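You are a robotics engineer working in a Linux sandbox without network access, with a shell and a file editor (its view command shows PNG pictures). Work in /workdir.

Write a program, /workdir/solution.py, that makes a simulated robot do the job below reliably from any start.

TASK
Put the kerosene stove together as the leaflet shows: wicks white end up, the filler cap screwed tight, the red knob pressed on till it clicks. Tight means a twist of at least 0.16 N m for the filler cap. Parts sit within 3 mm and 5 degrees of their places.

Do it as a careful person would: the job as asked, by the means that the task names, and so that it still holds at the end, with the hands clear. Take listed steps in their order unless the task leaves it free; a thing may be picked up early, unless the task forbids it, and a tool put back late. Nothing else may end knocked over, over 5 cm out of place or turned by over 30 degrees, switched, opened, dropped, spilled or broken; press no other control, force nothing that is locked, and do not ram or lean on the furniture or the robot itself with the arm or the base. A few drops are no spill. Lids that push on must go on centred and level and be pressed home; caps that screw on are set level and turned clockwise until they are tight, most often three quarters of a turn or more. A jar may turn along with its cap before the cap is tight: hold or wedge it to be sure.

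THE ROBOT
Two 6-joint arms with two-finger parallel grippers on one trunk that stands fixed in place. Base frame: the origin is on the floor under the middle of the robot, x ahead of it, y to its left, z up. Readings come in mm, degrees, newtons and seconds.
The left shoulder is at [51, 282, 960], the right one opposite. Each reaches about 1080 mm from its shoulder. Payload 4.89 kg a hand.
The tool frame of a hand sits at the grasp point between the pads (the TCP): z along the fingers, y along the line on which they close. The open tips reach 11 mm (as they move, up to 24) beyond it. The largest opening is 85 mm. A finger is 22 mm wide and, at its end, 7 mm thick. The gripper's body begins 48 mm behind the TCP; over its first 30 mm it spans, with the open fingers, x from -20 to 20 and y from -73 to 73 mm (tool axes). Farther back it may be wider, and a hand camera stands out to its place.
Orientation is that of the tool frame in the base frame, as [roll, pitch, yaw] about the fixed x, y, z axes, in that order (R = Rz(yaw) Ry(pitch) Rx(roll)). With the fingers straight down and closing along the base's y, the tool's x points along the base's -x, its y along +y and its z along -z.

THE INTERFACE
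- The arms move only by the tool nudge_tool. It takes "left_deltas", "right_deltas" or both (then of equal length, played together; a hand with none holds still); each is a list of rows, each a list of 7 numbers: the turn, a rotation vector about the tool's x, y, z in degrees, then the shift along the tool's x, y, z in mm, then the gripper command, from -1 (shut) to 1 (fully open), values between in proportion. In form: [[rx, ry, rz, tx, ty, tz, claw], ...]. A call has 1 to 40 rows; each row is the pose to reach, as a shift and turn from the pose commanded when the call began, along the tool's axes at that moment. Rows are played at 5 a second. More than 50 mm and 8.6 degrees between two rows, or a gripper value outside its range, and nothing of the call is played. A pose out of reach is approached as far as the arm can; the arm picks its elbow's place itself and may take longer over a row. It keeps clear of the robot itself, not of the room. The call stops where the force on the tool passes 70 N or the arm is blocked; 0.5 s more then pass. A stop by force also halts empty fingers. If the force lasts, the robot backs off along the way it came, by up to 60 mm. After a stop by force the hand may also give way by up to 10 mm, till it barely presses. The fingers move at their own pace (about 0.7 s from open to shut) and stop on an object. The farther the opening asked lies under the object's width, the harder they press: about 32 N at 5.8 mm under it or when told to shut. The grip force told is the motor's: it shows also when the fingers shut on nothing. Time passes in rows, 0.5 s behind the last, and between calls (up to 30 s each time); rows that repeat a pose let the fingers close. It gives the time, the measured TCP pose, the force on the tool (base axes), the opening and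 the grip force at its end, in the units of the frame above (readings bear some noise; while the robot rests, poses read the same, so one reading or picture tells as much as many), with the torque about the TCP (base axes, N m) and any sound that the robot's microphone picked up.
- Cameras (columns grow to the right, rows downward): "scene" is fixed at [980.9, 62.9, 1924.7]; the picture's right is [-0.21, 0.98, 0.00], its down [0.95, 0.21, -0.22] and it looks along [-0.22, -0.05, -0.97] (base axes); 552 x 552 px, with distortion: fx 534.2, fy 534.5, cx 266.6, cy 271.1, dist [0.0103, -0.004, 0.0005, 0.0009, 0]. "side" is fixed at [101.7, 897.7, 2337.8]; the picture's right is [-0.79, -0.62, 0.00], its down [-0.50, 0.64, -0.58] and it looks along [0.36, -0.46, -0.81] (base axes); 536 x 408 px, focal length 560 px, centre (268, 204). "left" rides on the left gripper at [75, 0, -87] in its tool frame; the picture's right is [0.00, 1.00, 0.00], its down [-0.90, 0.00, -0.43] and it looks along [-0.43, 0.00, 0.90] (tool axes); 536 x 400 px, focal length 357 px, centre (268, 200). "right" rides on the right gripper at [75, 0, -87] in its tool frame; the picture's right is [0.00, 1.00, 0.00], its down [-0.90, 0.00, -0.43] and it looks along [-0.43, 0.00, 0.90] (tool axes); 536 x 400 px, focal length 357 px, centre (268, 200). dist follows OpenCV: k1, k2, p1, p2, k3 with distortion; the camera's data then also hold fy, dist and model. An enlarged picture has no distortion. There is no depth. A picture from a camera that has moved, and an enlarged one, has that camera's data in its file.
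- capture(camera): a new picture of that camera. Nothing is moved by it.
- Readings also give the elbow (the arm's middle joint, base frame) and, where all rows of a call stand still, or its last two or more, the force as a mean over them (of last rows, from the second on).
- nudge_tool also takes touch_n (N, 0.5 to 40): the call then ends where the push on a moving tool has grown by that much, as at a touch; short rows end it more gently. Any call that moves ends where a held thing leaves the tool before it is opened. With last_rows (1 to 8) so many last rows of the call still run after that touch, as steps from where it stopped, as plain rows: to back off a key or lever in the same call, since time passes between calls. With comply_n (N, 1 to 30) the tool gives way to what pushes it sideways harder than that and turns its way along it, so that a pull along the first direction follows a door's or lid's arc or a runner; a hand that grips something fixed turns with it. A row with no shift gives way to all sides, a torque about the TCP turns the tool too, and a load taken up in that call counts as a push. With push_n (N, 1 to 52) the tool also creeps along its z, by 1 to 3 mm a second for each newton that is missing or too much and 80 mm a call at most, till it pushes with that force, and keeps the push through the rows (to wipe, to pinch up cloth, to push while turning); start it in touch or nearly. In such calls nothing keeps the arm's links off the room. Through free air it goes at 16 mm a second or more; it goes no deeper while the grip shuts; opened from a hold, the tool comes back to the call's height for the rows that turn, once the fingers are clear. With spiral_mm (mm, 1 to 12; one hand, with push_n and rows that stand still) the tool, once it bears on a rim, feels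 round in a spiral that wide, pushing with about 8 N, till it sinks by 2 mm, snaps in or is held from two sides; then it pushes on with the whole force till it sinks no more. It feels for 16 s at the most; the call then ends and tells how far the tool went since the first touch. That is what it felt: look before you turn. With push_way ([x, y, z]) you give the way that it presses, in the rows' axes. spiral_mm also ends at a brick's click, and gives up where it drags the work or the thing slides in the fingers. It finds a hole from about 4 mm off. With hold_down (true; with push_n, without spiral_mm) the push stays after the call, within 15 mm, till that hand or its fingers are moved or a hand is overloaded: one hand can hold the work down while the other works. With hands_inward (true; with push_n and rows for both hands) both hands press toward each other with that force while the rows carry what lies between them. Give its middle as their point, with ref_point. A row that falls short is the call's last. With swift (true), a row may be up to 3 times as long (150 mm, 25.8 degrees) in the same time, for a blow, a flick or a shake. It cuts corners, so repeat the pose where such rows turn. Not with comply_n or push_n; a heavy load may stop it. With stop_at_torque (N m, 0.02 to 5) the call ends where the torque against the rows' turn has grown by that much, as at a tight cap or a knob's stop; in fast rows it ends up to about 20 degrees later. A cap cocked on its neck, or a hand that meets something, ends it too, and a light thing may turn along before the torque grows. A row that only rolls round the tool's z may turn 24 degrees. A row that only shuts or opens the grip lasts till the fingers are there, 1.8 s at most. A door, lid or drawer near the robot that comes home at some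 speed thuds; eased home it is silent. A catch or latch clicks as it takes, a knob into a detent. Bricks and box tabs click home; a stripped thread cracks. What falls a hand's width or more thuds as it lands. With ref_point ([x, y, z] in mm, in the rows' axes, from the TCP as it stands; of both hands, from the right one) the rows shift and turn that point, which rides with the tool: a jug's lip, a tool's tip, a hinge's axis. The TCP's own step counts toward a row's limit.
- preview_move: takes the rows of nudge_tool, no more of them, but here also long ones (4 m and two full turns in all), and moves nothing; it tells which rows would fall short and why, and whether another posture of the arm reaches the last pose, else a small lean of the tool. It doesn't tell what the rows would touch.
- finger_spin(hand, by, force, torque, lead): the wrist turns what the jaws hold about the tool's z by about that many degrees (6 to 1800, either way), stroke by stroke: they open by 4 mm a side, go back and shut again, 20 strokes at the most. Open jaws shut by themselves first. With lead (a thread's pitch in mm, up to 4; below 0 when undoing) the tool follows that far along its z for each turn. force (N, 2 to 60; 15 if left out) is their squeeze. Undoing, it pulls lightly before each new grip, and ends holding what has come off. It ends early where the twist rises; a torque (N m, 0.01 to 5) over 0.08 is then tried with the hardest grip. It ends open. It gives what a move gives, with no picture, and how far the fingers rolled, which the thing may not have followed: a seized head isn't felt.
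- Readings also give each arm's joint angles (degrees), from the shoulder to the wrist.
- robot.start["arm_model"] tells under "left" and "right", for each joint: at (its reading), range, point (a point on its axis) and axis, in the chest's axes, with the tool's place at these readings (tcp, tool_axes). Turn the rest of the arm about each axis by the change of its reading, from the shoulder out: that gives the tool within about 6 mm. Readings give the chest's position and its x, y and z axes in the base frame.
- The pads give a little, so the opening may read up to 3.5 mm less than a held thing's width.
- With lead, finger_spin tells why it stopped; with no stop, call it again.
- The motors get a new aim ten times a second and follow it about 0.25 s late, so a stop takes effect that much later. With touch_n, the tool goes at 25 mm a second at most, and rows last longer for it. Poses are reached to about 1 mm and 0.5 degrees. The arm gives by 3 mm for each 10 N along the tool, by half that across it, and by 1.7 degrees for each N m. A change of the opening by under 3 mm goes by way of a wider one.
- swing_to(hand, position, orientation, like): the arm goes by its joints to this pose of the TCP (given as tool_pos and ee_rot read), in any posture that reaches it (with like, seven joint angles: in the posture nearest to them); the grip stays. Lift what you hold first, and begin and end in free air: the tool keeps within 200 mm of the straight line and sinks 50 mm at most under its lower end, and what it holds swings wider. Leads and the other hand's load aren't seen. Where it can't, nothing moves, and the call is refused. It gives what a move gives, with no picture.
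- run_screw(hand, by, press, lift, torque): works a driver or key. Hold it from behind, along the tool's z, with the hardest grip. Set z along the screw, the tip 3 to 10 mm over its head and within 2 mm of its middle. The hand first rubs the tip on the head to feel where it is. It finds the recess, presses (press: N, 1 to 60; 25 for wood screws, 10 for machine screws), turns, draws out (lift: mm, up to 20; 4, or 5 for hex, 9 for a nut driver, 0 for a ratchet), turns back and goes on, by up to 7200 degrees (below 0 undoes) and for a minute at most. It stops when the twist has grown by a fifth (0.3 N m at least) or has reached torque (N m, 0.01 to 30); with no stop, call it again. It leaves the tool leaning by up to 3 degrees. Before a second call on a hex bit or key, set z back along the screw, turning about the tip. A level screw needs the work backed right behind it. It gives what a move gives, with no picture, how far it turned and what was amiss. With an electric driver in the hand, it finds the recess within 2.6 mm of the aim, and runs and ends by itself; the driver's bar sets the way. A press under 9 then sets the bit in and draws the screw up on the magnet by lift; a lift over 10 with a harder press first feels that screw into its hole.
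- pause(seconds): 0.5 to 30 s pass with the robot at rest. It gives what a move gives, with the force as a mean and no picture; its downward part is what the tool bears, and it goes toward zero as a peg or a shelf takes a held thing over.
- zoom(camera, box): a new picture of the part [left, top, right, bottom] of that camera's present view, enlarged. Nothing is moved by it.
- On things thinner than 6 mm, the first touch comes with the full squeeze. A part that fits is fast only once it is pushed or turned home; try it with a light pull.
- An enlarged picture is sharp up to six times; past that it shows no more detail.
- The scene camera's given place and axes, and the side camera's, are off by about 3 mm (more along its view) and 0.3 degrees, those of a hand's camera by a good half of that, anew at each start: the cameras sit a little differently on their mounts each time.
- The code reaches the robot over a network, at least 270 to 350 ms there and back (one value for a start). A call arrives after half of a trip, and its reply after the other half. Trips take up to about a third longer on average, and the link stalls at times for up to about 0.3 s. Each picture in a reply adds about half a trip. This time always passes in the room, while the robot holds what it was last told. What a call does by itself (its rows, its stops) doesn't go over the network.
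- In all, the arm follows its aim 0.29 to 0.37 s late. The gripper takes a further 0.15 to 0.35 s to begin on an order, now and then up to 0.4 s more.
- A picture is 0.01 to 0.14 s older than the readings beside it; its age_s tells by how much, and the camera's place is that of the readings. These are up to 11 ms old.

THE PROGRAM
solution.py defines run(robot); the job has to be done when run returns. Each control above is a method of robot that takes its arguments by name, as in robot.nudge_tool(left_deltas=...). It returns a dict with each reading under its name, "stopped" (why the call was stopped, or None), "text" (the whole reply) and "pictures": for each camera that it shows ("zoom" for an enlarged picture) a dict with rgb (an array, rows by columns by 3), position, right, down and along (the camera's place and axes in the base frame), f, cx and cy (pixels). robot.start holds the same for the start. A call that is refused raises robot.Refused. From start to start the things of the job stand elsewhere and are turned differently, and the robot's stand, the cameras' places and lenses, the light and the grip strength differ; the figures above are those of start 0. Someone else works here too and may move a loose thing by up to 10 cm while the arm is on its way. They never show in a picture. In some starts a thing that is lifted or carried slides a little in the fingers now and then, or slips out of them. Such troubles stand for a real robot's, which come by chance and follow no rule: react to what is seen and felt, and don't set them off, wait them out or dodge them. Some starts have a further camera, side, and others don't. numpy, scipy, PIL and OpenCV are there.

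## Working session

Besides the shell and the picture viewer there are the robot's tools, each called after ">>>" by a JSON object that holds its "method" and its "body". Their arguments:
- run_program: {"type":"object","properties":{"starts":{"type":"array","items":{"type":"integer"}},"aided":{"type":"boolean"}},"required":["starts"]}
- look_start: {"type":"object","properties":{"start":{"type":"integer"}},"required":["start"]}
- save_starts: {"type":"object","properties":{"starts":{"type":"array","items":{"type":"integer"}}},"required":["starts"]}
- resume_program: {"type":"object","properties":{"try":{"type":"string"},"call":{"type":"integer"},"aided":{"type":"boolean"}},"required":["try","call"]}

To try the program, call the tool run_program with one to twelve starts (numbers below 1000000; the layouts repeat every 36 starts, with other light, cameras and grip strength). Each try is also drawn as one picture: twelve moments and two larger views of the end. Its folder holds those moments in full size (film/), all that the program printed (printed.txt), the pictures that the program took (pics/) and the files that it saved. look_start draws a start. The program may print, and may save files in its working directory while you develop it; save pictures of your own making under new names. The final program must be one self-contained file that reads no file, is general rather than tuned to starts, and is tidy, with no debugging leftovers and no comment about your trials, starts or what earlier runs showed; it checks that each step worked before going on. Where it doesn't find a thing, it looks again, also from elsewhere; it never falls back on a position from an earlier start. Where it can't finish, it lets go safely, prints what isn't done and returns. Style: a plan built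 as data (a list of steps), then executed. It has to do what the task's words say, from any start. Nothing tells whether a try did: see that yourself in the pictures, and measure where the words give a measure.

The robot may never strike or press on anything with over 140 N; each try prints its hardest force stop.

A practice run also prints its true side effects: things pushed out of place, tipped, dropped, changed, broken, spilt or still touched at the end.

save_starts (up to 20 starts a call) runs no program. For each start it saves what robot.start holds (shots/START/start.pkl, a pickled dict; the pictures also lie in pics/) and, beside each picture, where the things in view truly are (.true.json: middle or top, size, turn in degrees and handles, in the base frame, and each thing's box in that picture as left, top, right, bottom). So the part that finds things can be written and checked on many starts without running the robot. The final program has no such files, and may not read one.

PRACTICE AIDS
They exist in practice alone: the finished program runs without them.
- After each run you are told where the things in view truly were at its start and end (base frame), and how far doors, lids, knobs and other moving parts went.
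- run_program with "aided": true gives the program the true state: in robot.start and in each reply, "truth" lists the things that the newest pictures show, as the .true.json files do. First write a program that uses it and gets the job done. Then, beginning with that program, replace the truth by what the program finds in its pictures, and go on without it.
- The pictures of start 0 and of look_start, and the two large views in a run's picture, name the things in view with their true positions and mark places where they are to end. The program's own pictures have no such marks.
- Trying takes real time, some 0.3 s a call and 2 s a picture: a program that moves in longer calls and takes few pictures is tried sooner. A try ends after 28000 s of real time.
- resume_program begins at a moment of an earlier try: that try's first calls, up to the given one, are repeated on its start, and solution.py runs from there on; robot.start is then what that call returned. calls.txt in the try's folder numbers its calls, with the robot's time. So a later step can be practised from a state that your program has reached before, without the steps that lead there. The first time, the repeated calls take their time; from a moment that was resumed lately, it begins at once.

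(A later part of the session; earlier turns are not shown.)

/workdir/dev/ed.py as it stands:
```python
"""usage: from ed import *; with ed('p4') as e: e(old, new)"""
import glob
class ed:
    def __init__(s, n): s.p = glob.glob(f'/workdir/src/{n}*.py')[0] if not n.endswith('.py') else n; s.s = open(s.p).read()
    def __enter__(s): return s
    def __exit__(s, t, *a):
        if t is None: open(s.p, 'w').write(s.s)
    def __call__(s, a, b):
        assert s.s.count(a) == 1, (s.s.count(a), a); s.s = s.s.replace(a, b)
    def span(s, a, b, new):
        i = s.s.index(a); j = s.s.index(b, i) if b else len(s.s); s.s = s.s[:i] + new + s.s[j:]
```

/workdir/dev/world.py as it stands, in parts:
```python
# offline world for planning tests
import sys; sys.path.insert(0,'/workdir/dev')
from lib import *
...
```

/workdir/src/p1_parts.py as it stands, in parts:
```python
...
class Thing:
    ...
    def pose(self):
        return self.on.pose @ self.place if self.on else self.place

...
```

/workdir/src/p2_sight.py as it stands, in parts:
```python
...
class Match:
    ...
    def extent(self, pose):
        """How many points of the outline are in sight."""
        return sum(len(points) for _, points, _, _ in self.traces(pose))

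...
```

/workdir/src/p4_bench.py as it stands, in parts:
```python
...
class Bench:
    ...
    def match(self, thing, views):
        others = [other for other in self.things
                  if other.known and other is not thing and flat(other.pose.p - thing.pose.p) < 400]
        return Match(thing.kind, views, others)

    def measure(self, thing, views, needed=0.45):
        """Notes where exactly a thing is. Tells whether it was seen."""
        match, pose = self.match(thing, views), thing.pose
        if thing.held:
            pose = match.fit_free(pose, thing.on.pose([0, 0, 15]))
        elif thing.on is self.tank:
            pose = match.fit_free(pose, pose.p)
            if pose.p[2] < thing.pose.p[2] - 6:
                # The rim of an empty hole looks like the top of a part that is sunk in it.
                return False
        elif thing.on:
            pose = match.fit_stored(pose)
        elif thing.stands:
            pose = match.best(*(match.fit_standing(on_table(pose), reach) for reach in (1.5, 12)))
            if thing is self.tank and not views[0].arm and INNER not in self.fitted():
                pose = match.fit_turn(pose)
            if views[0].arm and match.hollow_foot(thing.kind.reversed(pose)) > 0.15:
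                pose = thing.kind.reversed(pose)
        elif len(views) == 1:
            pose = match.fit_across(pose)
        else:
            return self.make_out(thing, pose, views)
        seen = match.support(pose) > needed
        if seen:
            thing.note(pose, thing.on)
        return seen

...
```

>>> {"method": "run_program", "body": {"starts": [0,2,4,7,8,11,13,15,18,20,21,22]}}

```text
start 0: the program ran to its end; ended at 1572 s after 578 calls; force stops 0; side effects: none; picture: runs/050_start0/film.png
truly, at the start (base frame, mm): stove tank middle [841.0, 45.0, 794.0], turned -93.0 degrees; wick middle [658.0, -181.0, 766.0], turned -93.0 degrees; wick middle [657.0, -217.0, 766.0], turned -93.0 degrees; wick middle [655.0, -253.0, 766.0], turned -93.0 degrees; wick middle [653.0, -288.0, 766.0], turned -93.0 degrees; wick middle [696.0, -182.0, 766.0], turned -93.0 degrees; wick middle [695.0, -218.0, 766.0], turned -93.0 degrees; wick middle [693.0, -254.0, 766.0], turned -93.0 degrees; wick middle [691.0, -290.0, 766.0], turned -93.0 degrees; inner chimney middle [788.0, -356.0, 777.0], turned 46.0 degrees; outer chimney middle [955.0, -352.0, 787.0], turned -153.0 degrees; heat shield middle [948.0, -183.0, 795.0], turned -88.0 degrees; flame spreader middle [784.0, -260.0, 753.0], turned -93.0 degrees; stove post middle [674.0, 434.0, 818.0], turned -93.0 degrees; stove post middle [672.0, 388.0, 818.0], turned -93.0 degrees; stove post middle [670.0, 342.0, 818.0], turned -93.0 degrees
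truly, at the end (base frame, mm): stove tank middle [803.0, 23.0, 794.0], turned -92.0 degrees; wick middle [767.0, 9.0, 846.0], turned -122.0 degrees; wick middle [787.0, -12.0, 846.0], turned -152.0 degrees; wick middle [817.0, -13.0, 846.0], turned -72.0 degrees; wick middle [840.0, 37.0, 846.0], turned -83.0 degrees; wick middle [820.0, 59.0, 846.0], turned -162.0 degrees; wick middle [790.0, 60.0, 846.0], turned -63.0 degrees; inner chimney middle [804.0, 23.0, 877.0], turned 74.0 degrees; outer chimney middle [803.0, 24.0, 872.0], turned -125.0 degrees; heat shield middle [803.0, 23.0, 870.0], turned -60.0 degrees; flame spreader middle [803.0, 23.0, 920.0], turned -75.0 degrees; stove post middle [878.0, 93.0, 888.0], turned -121.0 degrees; stove post middle [873.0, -52.0, 888.0], turned -123.0 degrees; stove post middle [729.0, -47.0, 888.0], turned -123.0 degrees; stove post middle [734.0, 97.0, 888.0], turned -137.0 degrees; pan support middle [803.0, 22.0, 961.0], turned -92.0 degrees
steps 24 failed 0

start 2: the program ran to its end; ended at 2201 s after 840 calls; force stops 0; side effects: ks knob on the floor; picture: runs/050_start2/film.png
truly, at the start (base frame, mm): stove tank middle [871.0, -9.0, 794.0], turned -88.0 degrees; wick middle [742.0, -190.0, 766.0], turned -93.0 degrees; wick middle [740.0, -226.0, 766.0], turned -93.0 degrees; wick middle [739.0, -262.0, 766.0], turned -93.0 degrees; wick middle [737.0, -298.0, 766.0], turned -93.0 degrees; wick middle [780.0, -192.0, 766.0], turned -93.0 degrees; wick middle [778.0, -228.0, 766.0], turned -93.0 degrees; wick middle [776.0, -264.0, 766.0], turned -93.0 degrees; wick middle [775.0, -300.0, 766.0], turned -93.0 degrees; inner chimney middle [869.0, -467.0, 777.0], turned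 122.0 degrees; outer chimney middle [1066.0, -461.0, 787.0], turned -163.0 degrees; heat shield middle [978.0, -251.0, 795.0], turned -85.0 degrees; flame spreader middle [850.0, -265.0, 753.0], turned -89.0 degrees; stove post middle [723.0, 396.0, 818.0], turned -90.0 degrees; stove post middle [723.0, 350.0, 818.0], turned -90.0 degrees; stove post middle [722.0, 304.0, 818.0], turned -90.0 degrees
truly, at the end (base frame, mm): stove tank middle [818.0, -9.0, 794.0], turned -88.0 degrees; wick middle [782.0, -25.0, 846.0], turned -100.0 degrees; wick middle [804.0, -46.0, 846.0], turned -151.0 degrees; wick middle [834.0, -45.0, 846.0], turned -129.0 degrees; wick middle [854.0, 6.0, 846.0], turned -79.0 degrees; wick middle [831.0, 28.0, 846.0], turned -148.0 degrees; wick middle [802.0, 26.0, 846.0], turned -118.0 degrees; inner chimney middle [818.0, -10.0, 877.0], turned 154.0 degrees; outer chimney middle [818.0, -10.0, 872.0], turned -161.0 degrees; heat shield middle [817.0, -8.0, 870.0], turned -81.0 degrees; flame spreader middle [818.0, -10.0, 920.0], turned -54.0 degrees; stove post middle [743.0, 61.0, 888.0], turned -119.0 degrees; stove post middle [888.0, 65.0, 888.0], turned -120.0 degrees; stove post middle [892.0, -79.0, 888.0], turned -108.0 degrees; stove post middle [748.0, -84.0, 888.0], turned -118.0 degrees; pan support middle [818.0, -8.0, 961.0], turned 2.0 degrees
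FAILED press the red knob on
steps 23 failed 1

start 4: the program ran to its end; ended at 2263 s after 669 calls; force stops 0; side effects: ks post3 on the floor; picture: runs/050_start4/film.png
truly, at the start (base frame, mm): stove tank middle [840.0, 18.0, 794.0], turned -62.0 degrees; wick middle [665.0, -204.0, 766.0], turned -84.0 degrees; wick middle [668.0, -240.0, 766.0], turned -84.0 degrees; wick middle [672.0, -276.0, 766.0], turned -84.0 degrees; wick middle [676.0, -312.0, 766.0], turned -84.0 degrees; wick middle [702.0, -200.0, 766.0], turned -84.0 degrees; wick middle [706.0, -236.0, 766.0], turned -84.0 degrees; wick middle [710.0, -272.0, 766.0], turned -84.0 degrees; wick middle [714.0, -308.0, 766.0], turned -84.0 degrees; inner chimney middle [739.0, -402.0, 777.0], turned -102.0 degrees; outer chimney middle [982.0, -447.0, 787.0], turned -111.0 degrees; heat shield middle [964.0, -269.0, 795.0], turned -78.0 degrees; flame spreader middle [803.0, -308.0, 753.0], turned -109.0 degrees; stove post middle [672.0, 372.0, 818.0], turned -95.0 degrees; stove post middle [668.0, 327.0, 818.0], turned -95.0 degrees; stove post middle [664.0, 281.0, 818.0], turned -95.0 degrees
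truly, at the end (base frame, mm): stove tank middle [840.0, 18.0, 794.0], turned -62.0 degrees; inner chimney middle [841.0, 18.0, 877.0], turned -76.0 degrees; outer chimney middle [841.0, 18.0, 872.0], turned -83.0 degrees; heat shield middle [840.0, 17.0, 870.0], turned -70.0 degrees; flame spreader middle [841.0, 18.0, 920.0], turned -88.0 degrees; stove post middle [672.0, 372.0, 818.0], turned -95.0 degrees; stove post middle [668.0, 327.0, 818.0], turned -95.0 degrees; stove post middle [664.0, 281.0, 818.0], turned -95.0 degrees; stove post middle [558.0, 222.0, 6.0], turned 95.0 degrees; pan support middle [880.0, 376.0, 751.0], turned -65.0 degrees; filler cap middle [793.0, 107.0, 826.0], turned -107.0 degrees; wick knob middle [751.0, -30.0, 831.0], turned -161.0 degrees; post block middle [666.0, 304.0, 755.0], turned -95.0 degrees; wick block middle [689.0, -256.0, 748.0], turned -84.0 degrees
FAILED put post 1 in
steps 18 failed 1

start 7: the program ran to its end; ended at 1680 s after 694 calls; force stops 0; side effects: none; picture: runs/050_start7/film.png
truly, at the start (base frame, mm): stove tank middle [882.0, 119.0, 794.0], turned -98.0 degrees; wick middle [711.0, -90.0, 766.0], turned -74.0 degrees; wick middle [721.0, -124.0, 766.0], turned -74.0 degrees; wick middle [731.0, -159.0, 766.0], turned -74.0 degrees; wick middle [741.0, -194.0, 766.0], turned -74.0 degrees; wick middle [747.0, -79.0, 766.0], turned -74.0 degrees; wick middle [757.0, -114.0, 766.0], turned -74.0 degrees; wick middle [767.0, -148.0, 766.0], turned -74.0 degrees; wick middle [777.0, -183.0, 766.0], turned -74.0 degrees; inner chimney middle [825.0, -276.0, 777.0], turned -122.0 degrees; outer chimney middle [996.0, -299.0, 787.0], turned -5.0 degrees; heat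 shield middle [923.0, -130.0, 795.0], turned -100.0 degrees; flame spreader middle [697.0, -307.0, 753.0], turned -77.0 degrees; stove post middle [686.0, 403.0, 818.0], turned -97.0 degrees; stove post middle [681.0, 358.0, 818.0], turned -97.0 degrees; stove post middle [675.0, 312.0, 818.0], turned -97.0 degrees
truly, at the end (base frame, mm): stove tank middle [782.0, 105.0, 794.0], turned -99.0 degrees; wick middle [791.0, 67.0, 846.0], turned -29.0 degrees; wick middle [815.0, 85.0, 846.0], turned -55.0 degrees; wick middle [772.0, 144.0, 846.0], turned -131.0 degrees; wick middle [748.0, 125.0, 846.0], turned -69.0 degrees; inner chimney middle [782.0, 105.0, 877.0], turned -92.0 degrees; outer chimney middle [781.0, 106.0, 872.0], turned 8.0 degrees; heat shield middle [783.0, 106.0, 870.0], turned -110.0 degrees; flame spreader middle [783.0, 104.0, 920.0], turned -46.0 degrees; stove post middle [722.0, 188.0, 888.0], turned -118.0 degrees; stove post middle [864.0, 166.0, 888.0], turned -110.0 degrees; stove post middle [842.0, 24.0, 888.0], turned -119.0 degrees; stove post middle [699.0, 45.0, 888.0], turned -119.0 degrees; pan support middle [783.0, 105.0, 961.0], turned -9.0 degrees; filler cap middle [797.0, 205.0, 826.0], turned 76.0 degrees; wick knob middle [682.0, 121.0, 831.0], turned -2.0 degrees
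steps 24 failed 0

start 8: the program ran to its end; ended at 1600 s after 635 calls; force stops 0; side effects: none; picture: runs/050_start8/film.png
truly, at the start (base frame, mm): stove tank middle [931.0, 171.0, 794.0], turned 179.0 degrees; wick middle [711.0, -140.0, 766.0], turned -64.0 degrees; wick middle [726.0, -173.0, 766.0], turned -64.0 degrees; wick middle [742.0, -205.0, 766.0], turned -64.0 degrees; wick middle [757.0, -237.0, 766.0], turned -64.0 degrees; wick middle [745.0, -124.0, 766.0], turned -64.0 degrees; wick middle [761.0, -156.0, 766.0], turned -64.0 degrees; wick middle [776.0, -189.0, 766.0], turned -64.0 degrees; wick middle [792.0, -221.0, 766.0], turned -64.0 degrees; inner chimney middle [774.0, -318.0, 777.0], turned -68.0 degrees; outer chimney middle [982.0, -316.0, 787.0], turned -152.0 degrees; heat shield middle [989.0, -108.0, 795.0], turned 15.0 degrees; flame spreader middle [679.0, -362.0, 753.0], turned 112.0 degrees; stove post middle [695.0, 557.0, 818.0], turned -94.0 degrees; stove post middle [692.0, 511.0, 818.0], turned -94.0 degrees; stove post middle [688.0, 465.0, 818.0], turned -94.0 degrees
truly, at the end (base frame, mm): stove tank middle [804.0, 53.0, 794.0], turned -141.0 degrees; wick middle [815.0, 15.0, 846.0], turned -19.0 degrees; wick middle [785.0, 19.0, 846.0], turned -64.0 degrees; wick middle [822.0, 88.0, 846.0], turned -93.0 degrees; wick middle [792.0, 91.0, 846.0], turned -43.0 degrees; inner chimney middle [803.0, 53.0, 877.0], turned 4.0 degrees; outer chimney middle [804.0, 53.0, 872.0], turned -132.0 degrees; heat shield middle [804.0, 52.0, 870.0], turned 34.0 degrees; flame spreader middle [804.0, 52.0, 920.0], turned 143.0 degrees; stove post middle [814.0, 155.0, 888.0], turned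 -131.0 degrees; stove post middle [905.0, 43.0, 888.0], turned -125.0 degrees; stove post middle [793.0, -49.0, 888.0], turned -130.0 degrees; stove post middle [702.0, 63.0, 888.0], turned -121.0 degrees; pan support middle [804.0, 54.0, 961.0], turned 129.0 degrees; wick knob middle [740.0, 131.0, 831.0], turned -113.0 degrees; post block middle [690.0, 488.0, 755.0], turned -94.0 degrees
steps 24 failed 0

start 11: the program ran to its end; ended at 1875 s after 639 calls; force stops 0; side effects: none; picture: runs/050_start11/film.png
truly, at the start (base frame, mm): stove tank middle [900.0, 50.0, 794.0], turned -90.0 degrees; wick middle [735.0, -175.0, 766.0], turned -81.0 degrees; wick middle [741.0, -211.0, 766.0], turned -81.0 degrees; wick middle [747.0, -246.0, 766.0], turned -81.0 degrees; wick middle [752.0, -282.0, 766.0], turned -81.0 degrees; wick middle [773.0, -169.0, 766.0], turned -81.0 degrees; wick middle [779.0, -205.0, 766.0], turned -81.0 degrees; wick middle [784.0, -240.0, 766.0], turned -81.0 degrees; wick middle [790.0, -276.0, 766.0], turned -81.0 degrees; inner chimney middle [876.0, -309.0, 777.0], turned -70.0 degrees; outer chimney middle [1019.0, -370.0, 787.0], turned 10.0 degrees; heat shield middle [1046.0, -194.0, 795.0], turned -86.0 degrees; flame spreader middle [721.0, -93.0, 753.0], turned -102.0 degrees; stove post middle [724.0, 407.0, 818.0], turned -95.0 degrees; stove post middle [720.0, 362.0, 818.0], turned -95.0 degrees; stove post middle [716.0, 316.0, 818.0], turned -95.0 degrees
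truly, at the end (base frame, mm): stove tank middle [795.0, 81.0, 794.0], turned -71.0 degrees; wick middle [769.0, 110.0, 846.0], turned 143.0 degrees; wick middle [766.0, 56.0, 846.0], turned -3.0 degrees; wick middle [793.0, 43.0, 846.0], turned -30.0 degrees; wick middle [834.0, 78.0, 846.0], turned -40.0 degrees; wick middle [821.0, 51.0, 846.0], turned -31.0 degrees; wick middle [825.0, 108.0, 846.0], turned -121.0 degrees; wick middle [798.0, 120.0, 846.0], turned -27.0 degrees; wick middle [759.0, -129.0, 744.0], turned -163.0 degrees; inner chimney middle [876.0, -309.0, 777.0], turned -70.0 degrees; outer chimney middle [1019.0, -370.0, 787.0], turned 10.0 degrees; heat shield middle [1046.0, -194.0, 795.0], turned -86.0 degrees; flame spreader middle [721.0, -93.0, 754.0], turned -103.0 degrees; stove post middle [724.0, 407.0, 818.0], turned -95.0 degrees; stove post middle [720.0, 362.0, 818.0], turned -95.0 degrees; stove post middle [716.0, 316.0, 818.0], turned -95.0 degrees
FAILED put wick 8 in
steps 13 failed 1

start 13: the simulator could not run this start; take another

start 15: the simulator could not run this start; take another

start 18: the program ran to its end; ended at 1844 s after 848 calls; force stops 0; side effects: none; picture: runs/050_start18/film.png
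truly, at the start (base frame, mm): stove tank middle [934.0, -67.0, 794.0], turned -86.0 degrees; wick middle [742.0, -251.0, 766.0], turned -98.0 degrees; wick middle [737.0, -287.0, 766.0], turned -98.0 degrees; wick middle [732.0, -322.0, 766.0], turned -98.0 degrees; wick middle [727.0, -358.0, 766.0], turned -98.0 degrees; wick middle [779.0, -256.0, 766.0], turned -98.0 degrees; wick middle [775.0, -292.0, 766.0], turned -98.0 degrees; wick middle [770.0, -327.0, 766.0], turned -98.0 degrees; wick middle [765.0, -363.0, 766.0], turned -98.0 degrees; inner chimney middle [772.0, -530.0, 777.0], turned -22.0 degrees; outer chimney middle [965.0, -478.0, 787.0], turned -17.0 degrees; heat shield middle [993.0, -310.0, 795.0], turned 83.0 degrees; flame spreader middle [734.0, -79.0, 753.0], turned -68.0 degrees; stove post middle [713.0, 348.0, 818.0], turned -89.0 degrees; stove post middle [715.0, 302.0, 818.0], turned -89.0 degrees; stove post middle [716.0, 256.0, 818.0], turned -89.0 degrees
truly, at the end (base frame, mm): stove tank middle [915.0, -24.0, 794.0], turned -55.0 degrees; wick middle [893.0, -57.0, 846.0], turned -125.0 degrees; wick middle [947.0, -45.0, 846.0], turned -97.0 degrees; wick middle [878.0, -112.0, 819.0], turned 7.0 degrees; wick middle [953.0, -15.0, 846.0], turned -75.0 degrees; wick middle [936.0, 9.0, 846.0], turned -127.0 degrees; wick middle [947.0, 48.0, 819.0], turned 68.0 degrees; wick middle [882.0, -3.0, 846.0], turned -35.0 degrees; wick middle [877.0, -32.0, 846.0], turned -45.0 degrees; inner chimney middle [914.0, -23.0, 877.0], turned 12.0 degrees; outer chimney middle [915.0, -24.0, 872.0], turned 18.0 degrees; heat shield middle [915.0, -25.0, 870.0], turned 104.0 degrees; flame spreader middle [914.0, -22.0, 920.0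], turned -62.0 degrees; stove post middle [814.0, -6.0, 888.0], turned -115.0 degrees; stove post middle [933.0, 76.0, 888.0], turned -105.0 degrees; stove post middle [1015.0, -42.0, 888.0], turned -105.0 degrees
FAILED put wick 6 in
steps 23 failed 1

start 20: the program ran to its end; ended at 1820 s after 715 calls; force stops 0; side effects: none; picture: runs/050_start20/film.png
truly, at the start (base frame, mm): stove tank middle [884.0, -5.0, 794.0], turned -89.0 degrees; wick middle [746.0, -184.0, 766.0], turned -76.0 degrees; wick middle [755.0, -219.0, 766.0], turned -76.0 degrees; wick middle [764.0, -254.0, 766.0], turned -76.0 degrees; wick middle [772.0, -288.0, 766.0], turned -76.0 degrees; wick middle [782.0, -174.0, 766.0], turned -76.0 degrees; wick middle [791.0, -209.0, 766.0], turned -76.0 degrees; wick middle [800.0, -244.0, 766.0], turned -76.0 degrees; wick middle [809.0, -279.0, 766.0], turned -76.0 degrees; inner chimney middle [916.0, -495.0, 777.0], turned 137.0 degrees; outer chimney middle [1072.0, -532.0, 787.0], turned 135.0 degrees; heat shield middle [1082.0, -315.0, 795.0], turned -90.0 degrees; flame spreader middle [911.0, -406.0, 753.0], turned -95.0 degrees; stove post middle [728.0, 306.0, 818.0], turned -82.0 degrees; stove post middle [735.0, 261.0, 818.0], turned -82.0 degrees; stove post middle [742.0, 215.0, 818.0], turned -82.0 degrees
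truly, at the end (base frame, mm): stove tank middle [843.0, 2.0, 794.0], turned -88.0 degrees; wick middle [808.0, -14.0, 846.0], turned -18.0 degrees; wick middle [829.0, -34.0, 846.0], turned -48.0 degrees; wick middle [856.0, 39.0, 846.0], turned -75.0 degrees; wick middle [878.0, 18.0, 846.0], turned 7.0 degrees; inner chimney middle [842.0, 2.0, 877.0], turned 168.0 degrees; outer chimney middle [842.0, 1.0, 872.0], turned 176.0 degrees; heat shield middle [842.0, 2.0, 870.0], turned -60.0 degrees; flame spreader middle [842.0, 3.0, 920.0], turned -63.0 degrees; stove post middle [769.0, 73.0, 888.0], turned -98.0 degrees; stove post middle [913.0, 76.0, 888.0], turned -98.0 degrees; stove post middle [917.0, -68.0, 888.0], turned -98.0 degrees; stove post middle [772.0, -72.0, 888.0], turned -99.0 degrees; pan support middle [843.0, 2.0, 961.0], turned -179.0 degrees; filler cap middle [840.0, 103.0, 826.0], turned 150.0 degrees; wick knob middle [742.0, -1.0, 831.0], turned -87.0 degrees
steps 24 failed 0

start 21: the program ran to its end; ended at 842 s after 334 calls; force stops 0; side effects: ks cap on the floor; picture: runs/050_start21/film.png
truly, at the start (base frame, mm): stove tank middle [864.0, 44.0, 794.0], turned -100.0 degrees; wick middle [690.0, -225.0, 766.0], turned -99.0 degrees; wick middle [685.0, -260.0, 766.0], turned -99.0 degrees; wick middle [679.0, -296.0, 766.0], turned -99.0 degrees; wick middle [673.0, -331.0, 766.0], turned -99.0 degrees; wick middle [728.0, -231.0, 766.0], turned -99.0 degrees; wick middle [722.0, -266.0, 766.0], turned -99.0 degrees; wick middle [716.0, -302.0, 766.0], turned -99.0 degrees; wick middle [711.0, -337.0, 766.0], turned -99.0 degrees; inner chimney middle [899.0, -478.0, 777.0], turned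 71.0 degrees; outer chimney middle [1075.0, -448.0, 787.0], turned -124.0 degrees; heat shield middle [879.0, -262.0, 795.0], turned -122.0 degrees; flame spreader middle [646.0, -113.0, 753.0], turned -71.0 degrees; stove post middle [670.0, 427.0, 818.0], turned -94.0 degrees; stove post middle [667.0, 381.0, 818.0], turned -94.0 degrees; stove post middle [663.0, 335.0, 818.0], turned -94.0 degrees
truly, at the end (base frame, mm): stove tank middle [835.0, 0.0, 794.0], turned -99.0 degrees; wick middle [690.0, -225.0, 766.0], turned -99.0 degrees; wick middle [685.0, -260.0, 766.0], turned -99.0 degrees; wick middle [679.0, -296.0, 766.0], turned -99.0 degrees; wick middle [673.0, -331.0, 766.0], turned -99.0 degrees; wick middle [728.0, -231.0, 766.0], turned -99.0 degrees; wick middle [722.0, -266.0, 766.0], turned -99.0 degrees; wick middle [716.0, -302.0, 766.0], turned -99.0 degrees; wick middle [711.0, -337.0, 766.0], turned -99.0 degrees; inner chimney middle [899.0, -478.0, 777.0], turned 71.0 degrees; outer chimney middle [1075.0, -448.0, 787.0], turned -124.0 degrees; heat shield middle [879.0, -262.0, 795.0], turned -122.0 degrees; flame spreader middle [646.0, -113.0, 753.0], turned -71.0 degrees; stove post middle [670.0, 427.0, 818.0], turned -94.0 degrees; stove post middle [667.0, 381.0, 818.0], turned -94.0 degrees; stove post middle [663.0, 335.0, 818.0], turned -94.0 degrees
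FAILED screw the filler cap on
steps 4 failed 1

start 22: the simulator could not run this start; take another
```

```bash
cd /workdir; ls runs | grep 050; for s in 0 2 4 7 8 11 18 20 21; do echo "--- $s"; grep -vE "^( |==)" runs/050_start$s/log.txt | grep -v "slipped out" | uniq -c | cut -c5-130 | head -24; done; ls runs/050_start13 runs/050_start15 runs/050_start22 2>&1 | head -20
```

```text
050_start0
050_start11
050_start13
050_start15
050_start18
050_start2
050_start20
050_start21
050_start22
050_start4
050_start7
050_start8
--- 0
  1 DROP wick row 3
  1 found wick on None [714 -82 761] lean 0 to 169 
  1 DROP post row 5
  1 found post on None [627  66 745] lean 90 to -161 
  1 END 2568s real
--- 2
  1 DROP red knob row 1
  1 press the red knob on: the red knob is not found
  1 FAILED press the red knob on
  1 found wick on wick block [ 741 -190  765] lean 0 to 37 
  1 found wick on None [ 779 -250  778] lean 0 to -138 
  1 set the flame spreader on: the flame spreader is not where it was expected
  1 END 3095s real
--- 4
  1 DROP filler cap row 2
  1 put on None [661.0 18.0 740.0 lean 0.0 yaw 0.0]
  1 set the inner chimney on: the inner chimney is not where it was expected
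  1 DROP post row 4
  1 put post 1 in: the post is not found
  1 FAILED put post 1 in
  1 END 3288s real
--- 7
  1 bring the tank within reach: the tank is not where it was expected
  1 DROP wick row 0
  1 found wick on None [ 727 -124  761] lean 91 to 75 
  1 DROP wick row 1
  1 found wick on None [ 843 -134  743] lean 89 to 104 
  1 DROP wick row 9
  1 found wick on None [834 191 818] lean 88 to 157 
  1 put on None [955.5 -136.2 740.0 lean 0.0 yaw 0.0]
  1 END 2630s real
--- 8
  1 DROP red knob row 8
  1 DROP wick row 1
  1 found wick on None [ 796 -159  760] lean 0 to 20 
  1 found inner chimney on None [ 776 -362  768] lean 89 to 88 
  1 END 2565s real
--- 11
  1 DROP wick row 4
  1 found wick on None [764 -63 744] lean 89 to -85 
  1 DROP wick row 8
  1 found wick on None [764  28 846] lean 1 to -123 
  1 DROP wick row 3
  1 found wick on None [ 759 -128  744] lean 90 to 106 
  1 put on None [902.8 -174.1 744.0 lean 90.0 yaw -135.6]
  1 put wick 7 in: the wick is not where it was expected
  1 found wick on None [ 929 -197  744] lean 88 to 148 
  1 put wick 7 in: the wick does not sit right
 12 put wick 8 in: there is no way to get at the wick
  1 FAILED put wick 8 in
  1 END 3571s real
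--- 18
  1 DROP wick row 7
  1 found wick on tank [924 -63 846] lean 4 to 144 
  1 DROP wick row 12
  1 found wick on None [946  47 818] lean 88 to 158 
 11 put wick 6 in: there is no way to get at the wick
  1 FAILED put wick 6 in
  1 set the flame spreader on: the flame spreader is not where it was expected
  1 set the heat shield on: the heat shield does not go onto its seat
  1 put on None [992.8 -309.9 740.0 lean 0.0 yaw 0.0]
  1 set the heat shield on: the heat shield does not go onto its seat
  1 put on None [993.4 -310.4 740.0 lean 0.0 yaw 0.0]
  1 set the heat shield on: the heat shield does not go onto its seat
  1 put on None [993.3 -311.4 740.0 lean 0.0 yaw 0.0]
  1 END 2557s real
--- 20
  1 DROP red knob row 11
  1 found red knob on None [ 799 -223  764] lean 0 to -155 
  1 DROP wick row 7
  1 found wick on None [803 -25 844] lean 89 to 46 
  1 put on None [742.2 -115.2 744.0 lean 90.0 yaw 67.3]
  1 put wick 7 in: the wick does not sit right
  1 put wick 7 in: the wick is not where it was expected
  1 found wick on tank [826  38 846] lean 0 to 55 
  1 END 2689s real
--- 21
  1 screw the filler cap on: the filler cap is not found
  1 FAILED screw the filler cap on
  1 END 2319s real
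runs/050_start13:
log.txt
log000.pkl
log001.pkl
log002.pkl
pics
printed.txt
solution.py

runs/050_start15:
log.txt
log000.pkl
log001.pkl
log002.pkl
pics
printed.txt
solution.py

runs/050_start22:
log.txt
```

```bash
cd /workdir && for s in 11 18; do grep -n "see wick \[.*,.*,.*\]" runs/050_start$s/log.txt | awk -F'[][]' '{print $2}' | uniq | tr '\n' ';'; echo; grep -B1 "^found wick" runs/050_start$s/log.txt | cut -c1-120; done; grep -B7 "slipped out" runs/050_start21/log.txt | sed -E 's/ +/ /g' | cut -c1-170; for s in 13 15; do grep -vE "^( |==)" runs/050_start$s/log.txt | uniq -c | cut -c5-130 | head; tail -1 runs/050_start$s/log.txt | cut -c1-100; grep "^==" runs/050_start$s/log.txt | tail -1; done; grep "^==" runs/050_start0/log.txt | sed -n '2p;4p;8p;16p;24p'; cat dev/t_mc2.py; uptime
```

```text
54, 55, 56;57, 58, 59;69, 70, 71;82, 83, 84;85, 86, 87;97, 98, 99;100, 101, 102;103, 104, 105;106, 107, 108;159, 160, 161;171, 172, 173;174, 175, 176;180, 181, 182;194, 195, 196;206, 207, 208;209, 210, 211;
   see wick [69, 70, 71] 0.69/168 [762.9 -42.7 743.5 lean 88.5 yaw -173.6]
found wick on None [764 -63 744] lean 89 to -85 
--
   see wick [103, 104, 105] 0.65/174 [764.3 28.6 825.6 lean 0.9 yaw 8.3]
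found wick on None [764  28 846] lean 1 to -123 
--
   see wick [171, 172, 173] 0.71/111 [765.5 -149.0 744.0 lean 90.0 yaw 49.5]
found wick on None [ 759 -128  744] lean 90 to 106 
--
   see wick [206, 207, 208] 0.79/174 [947.4 -208.2 743.4 lean 88.2 yaw -170.0]
found wick on None [ 929 -197  744] lean 88 to 148 
67, 68, 69;70, 71, 72;104, 105, 106;107, 108, 109;119, 120, 121;
   see wick [70, 71, 72] 0.68/37 [926.1 -64.2 825.6 lean 4.2 yaw -144.6]
found wick on tank [924 -63 846] lean 4 to 144 
--
   see wick [119, 120, 121] 0.82/160 [966.4 39.2 817.4 lean 87.7 yaw 76.4]
found wick on None [946  47 818] lean 88 to 158 
 see hole [33] 0.33/24 [672.1 59.2 754.9 lean 180.0 yaw 180.0]
 see filler cap [33] 0.71/52 [673.7 59.4 740.0 lean 0.0 yaw 0.0]
 80l t176 n9 [674.2 59.6 768.5] F[ 0.7 -0.1 0. ] g46.9/0 {'touch_n': 4} 
 81l t178 n2 [674.2 59.6 768.8] F[-0.1 -0.3 0.6] g29.0/22 
 GRASP filler cap left head -20 tilt 0 gap 29.0 hold [ 0.5 0. 28.5]
 82l t181 n6 [673.2 59.8 799.2] F[ 0.2 0.3 -0.3] g29.0/22 {'touch_n': 12} 
 83l t183 n4 [674.5 60.7 889.4] F[ 0.4 -0.3 0.9] g0.0/18 heard: thud
screw the filler cap on: the filler cap slipped out of the fingers
  1 DROP red knob row 0
  1 press the red knob on: the red knob slipped out of the fingers
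  1 DROP wick row 9
  1 put wick 2 in: the wick slipped out of the fingers
  1 found wick on None [820 109 826] lean 115 to 67 
  1 DROP wick row 10
  1 put wick 3 in: the wick slipped out of the fingers
  1 found wick on None [778 135 818] lean 91 to 56 
  1 DROP wick row 2
  1 put wick 4 in: the wick slipped out of the fingers
   see wick [162, 163, 164] 0.07/162 [601.5 -55.2 744.0 lean 90.0 yaw 74.7]
== put wick 4 in (1135s real, call 313)
  1 bring the tank within reach: the tank is not where it was expected
  1 DROP inner chimney row 1
  1 set the inner chimney on: the inner chimney slipped out of the fingers
  1 put on None [937.8 -380.7 740.0 lean 0.0 yaw 0.0]
  1 DROP outer chimney row 5
  1 set the outer chimney on: the outer chimney slipped out of the fingers
   413r t1080 n5 [ 838.8 -254.5 1049.7] F[-0.9  0.3 -0.3] g85.0/0  
== set the outer chimney on (633s real, call 343)
== bring the tank within reach (30s real, call 13)
== press the red knob on (130s real, call 34)
== put wick 2 in (812s real, call 209)
== set the flame spreader on (1069s real, call 366)
== take the hands away (2566s real, call 576)
from t_w import *
import collections
kind=dict(i=INNER,o=OUTER,s=SHIELD,w=WICK,p=POST)[sys.argv[1]]; rng=np.random.default_rng(1); C=collections.Counter(); N=int(sys.argv[2])
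runs=[f'42_{s}' for s in (217,224,225,226,227,228,229,230,231,232,233,234)]+[f'46_{s}' for s in (237,238,239,241,253,256,257,258)]; t0=time.time()
def room_of(job,t):
    pts=t.pose(np.vstack([circle(kind.radius,z)[::2] for z in np.linspace(0,kind.height,6)]))
    return min(np.max([from_line(q,*s.ends())-s.outer,q[:,2]-s.top],0).min() for o in job.placed(but=t) for s in o.kind.solids for q in [o.pose.inverse()(pts)])
for n in range(N):
    run=rng.choice(runs)
    T=open(f'/workdir/runs/0{run[:2]}_start{run[3:]}/log.txt').read(); i=T.index(f'== set the {kind.name} on' if kind in TUBES else f'== put {kind.name} {rng.integers(1,9 if kind is WICK else 5)} in'); i=T.index('\n',i)
    job,seat=world(run,T[i:i+80])
    src=[t for t in job.things if t.kind is kind and not t.seat][0].pose.p*[1,1,0]+TABLE*UP
    while True:
        mid=src+rng.random()*(job.tank.pose.p-src)+[*rng.normal(0,40,2),kind.radius]; head=rng.uniform(90,270) if kind in TUBES else rng.uniform(0,360)
        t=lay(job,kind,mid,head)
        if room_of(job,t)>0 and mid[0]>job.edge+10: break
    way=polar(2.0,head+rng.choice([90,-90]))
    for _ in range(rng.integers(0,50)):
        t=lay(job,kind,mid+way,head)
        if room_of(job,t)<0 or mid[0]<job.edge+15: break
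        mid=mid+way
    t=lay(job,kind,mid,head)
    if len(sys.argv)>3 and n not in eval(sys.argv[3]): continue
    r=show(job,t,seat); C[' '.join(r.split()[:3 if 'tips' in r else 1])]+=1
    if not r.startswith(('direct','spare')) or len(sys.argv)>3: print(n,run,mid.round(),round(head),'room',round(room_of(job,t)),'reach',round(flat(mid-job.nearest_arm(mid).base)),r,flush=True)
print(C, round(time.time()-t0))
 18:07:05 up  5:46,  0 users,  load average: 0.15, 1.03, 4.94
```

```bash
cd /workdir && grep -n "found wick on tank" -B8 -A26 runs/050_start18/log.txt | sed -E 's/ +/ /g' | cut -c1-130; python dev/lv.py 50_18 "[70,71,72,73,74,75]" 3 0.9
```

```text
337- see wick [70, 71, 72] 0.30/80 [958.6 -41.3 812.6 lean 21.8 yaw -143.7]
338- see wick [70, 71, 72] 0.32/73 [958.5 -40.6 812.0 lean 21.6 yaw -144.2]
339- see wick [70, 71, 72] 0.24/68 [950.7 -45.7 808.9 lean 4.4 yaw -145.0]
340- see wick [70, 71, 72] 0.30/80 [958.6 -41.3 812.6 lean 21.8 yaw -143.7]
341- see wick [70, 71, 72] 0.68/37 [926.1 -64.2 825.6 lean 4.2 yaw -144.6]
342- see wick [70, 71, 72] 0.65/37 [926.1 -64.4 825.6 lean 4.3 yaw -144.6]
343- see wick [70, 71, 72] 0.30/80 [958.6 -41.3 812.6 lean 21.8 yaw -143.7]
344- see wick [70, 71, 72] 0.68/37 [926.1 -64.2 825.6 lean 4.2 yaw -144.6]
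345:found wick on tank [924 -63 846] lean 4 to 144 
346- 181r t487 n10 [917. -61.8 912.7] F[-0.6 -0.3 0.7] g21.7/0 
347- see tank [73] 0.83/307 [914.9 -24.3 740.0 lean 0.0 yaw -145.1]
348- see wick [73] 0.40/10 [925.6 -64.1 825.5 lean 4.3 yaw -144.7]
349- see wick [73] 0.84/32 [922.4 -62.6 829.5 lean 4.8 yaw -144.8]
350- see wick [73] 0.88/34 [921.5 -62.9 828.7 lean 2.4 yaw -144.8]
351- see wick [73] 0.40/10 [925.6 -64.1 825.5 lean 4.3 yaw -144.7]
352- see wick [73] 0.88/34 [921.5 -62.9 828.7 lean 2.4 yaw -144.8]
353- 183r t490 n3 [913.5 -62. 916. ] F[ 0.7 -0.1 -0.7] g21.7/0 {'touch_n': 4} 
354- 184r t493 n9 [912.4 -61.9 879.6] F[ 0. 0.5 -0.7] g21.7/0 {'touch_n': 4} 
355- 185r t495 n2 [912.4 -61.9 879.6] F[-0.6 0.3 0.2] g7.6/34 
356- GRASP wick right head -5 tilt 18 gap 7.6 hold [ 6.6 -0. 51.3]
357- 186r t497 n6 [912.6 -61.8 911.9] F[ 0. 0.7 -0.3] g7.6/35 {'touch_n': 12} 
358- 187r t498 n1 [912.9 -61.9 932.8] F[-0.4 -0.6 -0.3] g7.6/35 
359- 188r t501 n6 [940.8 -48.1 932.3] F[ 0.3 0.9 -1.4] g7.6/34 
360- 189l t505 n15 [ 778.4 211.9 1092.8] F[-0.1 0.3 0.8] g85.0/0 
361- see tank [74] 0.86/485 [914.9 -23.8 740.0 lean 0.0 yaw -145.2]
362- 191r t508 n7 [941.3 -48.2 903. ] F[ 0.6 -0.5 0.1] g7.6/35 {'touch_n': 4} 
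363- see tank [75] 0.86/96 [915.0 -24.2 740.0 lean 0.0 yaw -145.2]
364- see tank [76] 0.82/294 [914.9 -24.1 739.9 lean 0.0 yaw -145.2]
365- see wick [75, 76] 0.49/57 [947.3 -45.5 851.2 lean 1.4 yaw -115.2]
366- see wick [75, 76] 0.29/72 [947.5 -45.2 838.6 lean 1.4 yaw -115.2]
367- see wick [75, 76] 0.49/57 [947.3 -45.5 851.2 lean 1.4 yaw -115.2]
368- see wick [75, 76] 0.89/62 [949.1 -44.5 848.6 lean 1.4 yaw -115.2]
369- see wick [75, 76] 0.90/59 [949.1 -44.5 848.6 lean 1.0 yaw -115.2]
370- see wick [75, 76] 0.49/57 [947.3 -45.5 851.2 lean 1.4 yaw -115.2]
371- see wick [75, 76] 0.89/62 [949.1 -44.5 848.6 lean 1.4 yaw -115.2]
(720, 1446, 3)
```

View /tmp/v.png

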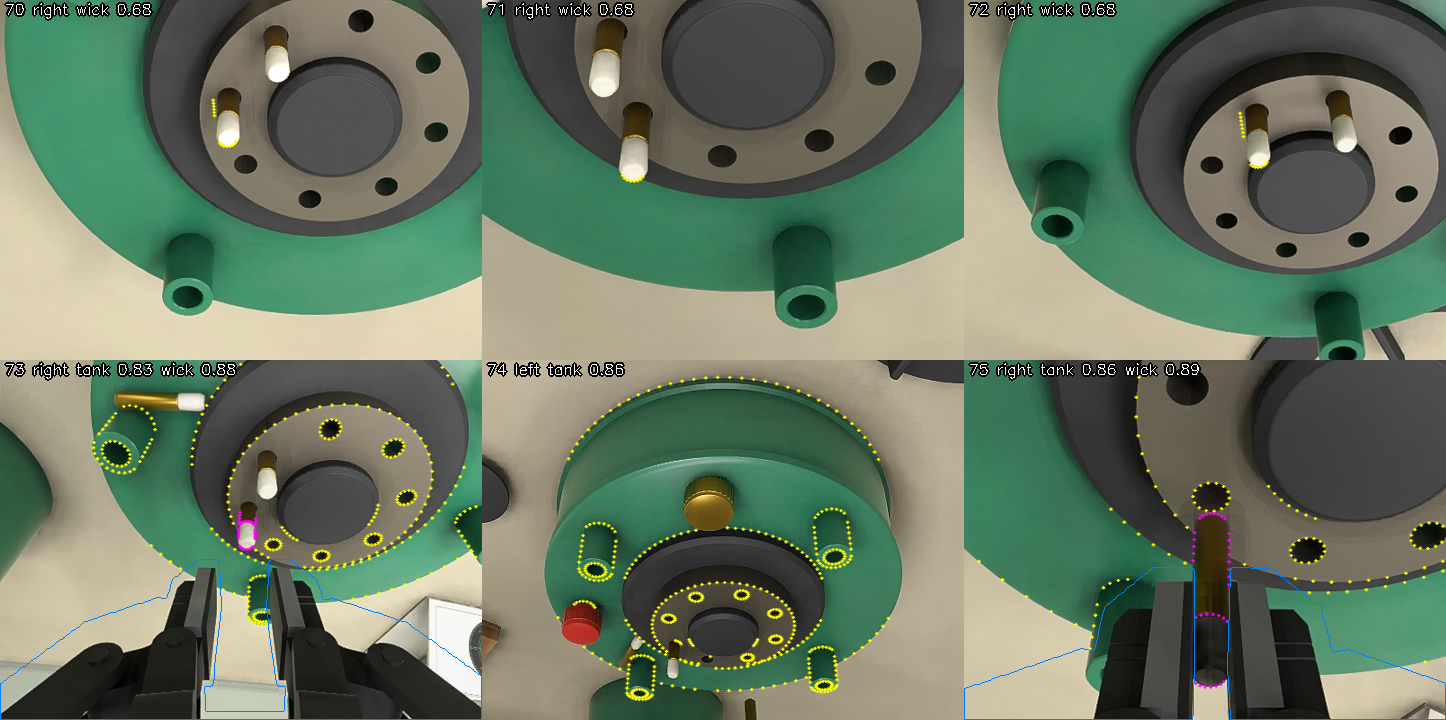

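```bash
cd /workdir && python - <<'E'
import sys; sys.path.insert(0,'/workdir/dev')
from ed import *
with ed('p4') as e:
    e("""            if pose.p[2] < thing.pose.p[2] - 6:
                # The rim of an empty hole looks like the top of a part that is sunk in it.
""","""            if pose.p[2] < thing.pose.p[2] - 6 or match.extent(pose) < 0.5 * match.extent(thing.pose):
                # A fit that is sunk in something has only met the rim of an empty hole, or a neighbour.
""")
E
cat dev/t_w.py; python dev/lv.py 50_11 "[171,172,173]" 3 0.9; cp /tmp/v.png /tmp/v1.png; python dev/lv.py 50_18 "[119,120,121]" 3 0.9; python -c "
import cv2,numpy as np; cv2.imwrite('/tmp/v.png',np.vstack([cv2.imread('/tmp/v1.png'),cv2.imread('/tmp/v.png')]))"
```

```text
from world import *
import time
class Done(Exception): pass
def show(job,t,seat):
    def d(p,g): return p and f'{p[0].name} head {heading_of(p[1]):.0f} lean {180-p[1].lean:.0f} tilt {p[2]} crowd {Clutter(job.placed()).crowding(p[0],p[1],g.approach,t):.0f} over {p[0].overhang(p[1]):.0f}'
    def grasp(thing,goal,g,lift): raise Done(f'room {thing.kind.name} {goal.p.round()}' if thing is not t else f'{"direct" if g is t.kind.grip else "spare"} tips {g.tips} {d(job.plan_grasp(thing,goal,g,lift),g)} -> {goal(t.kind.middle).round()} to {bearing(goal.R[:,2]):.0f} lean {goal.lean:.0f}')
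    def travel(arm,tool,gap=None): raise Done(f'drag {arm.name} {tool.p.round()}')
    job.grasp,job.travel=grasp,travel
    for o in job.things:
        if o.kind is t.kind and o is not t and not o.seat: o.seat='x'
    t0=time.time()
    try: job.pick(seat)
    except (Done,Trouble) as e: return f'{e} {time.time()-t0:.0f}s'
if __name__=='__main__':
  for run,txt,kind,mid,head in [('43_3','post 1: the left hand was stopped',POST,(756,183,746),-71),('43_6','hand was stopped',POST,(807,227,746),-58),('43_9','stopped on its way',INNER,(628,-380,768),-105),
    ('43_12','met something',WICK,(638,-156,744),-98),('43_12','no way to get at',WICK,(745,-156,744),-103),('43_12','no way to get at',WICK,(747.5,-156,744),-103),('43_18','high enough',WICK,(776,-214,744),164)]:
    T=open('/workdir/runs/043_start%s/log.txt'%run.split('_')[1]).read()
    if txt not in T: txt='hand was stopped'
    job,seat=world(run,txt); t=lay(job,kind,mid,head); print(run,seat.kind.name,show(job,t,seat))
(360, 1446, 3)
(360, 1446, 3)
```

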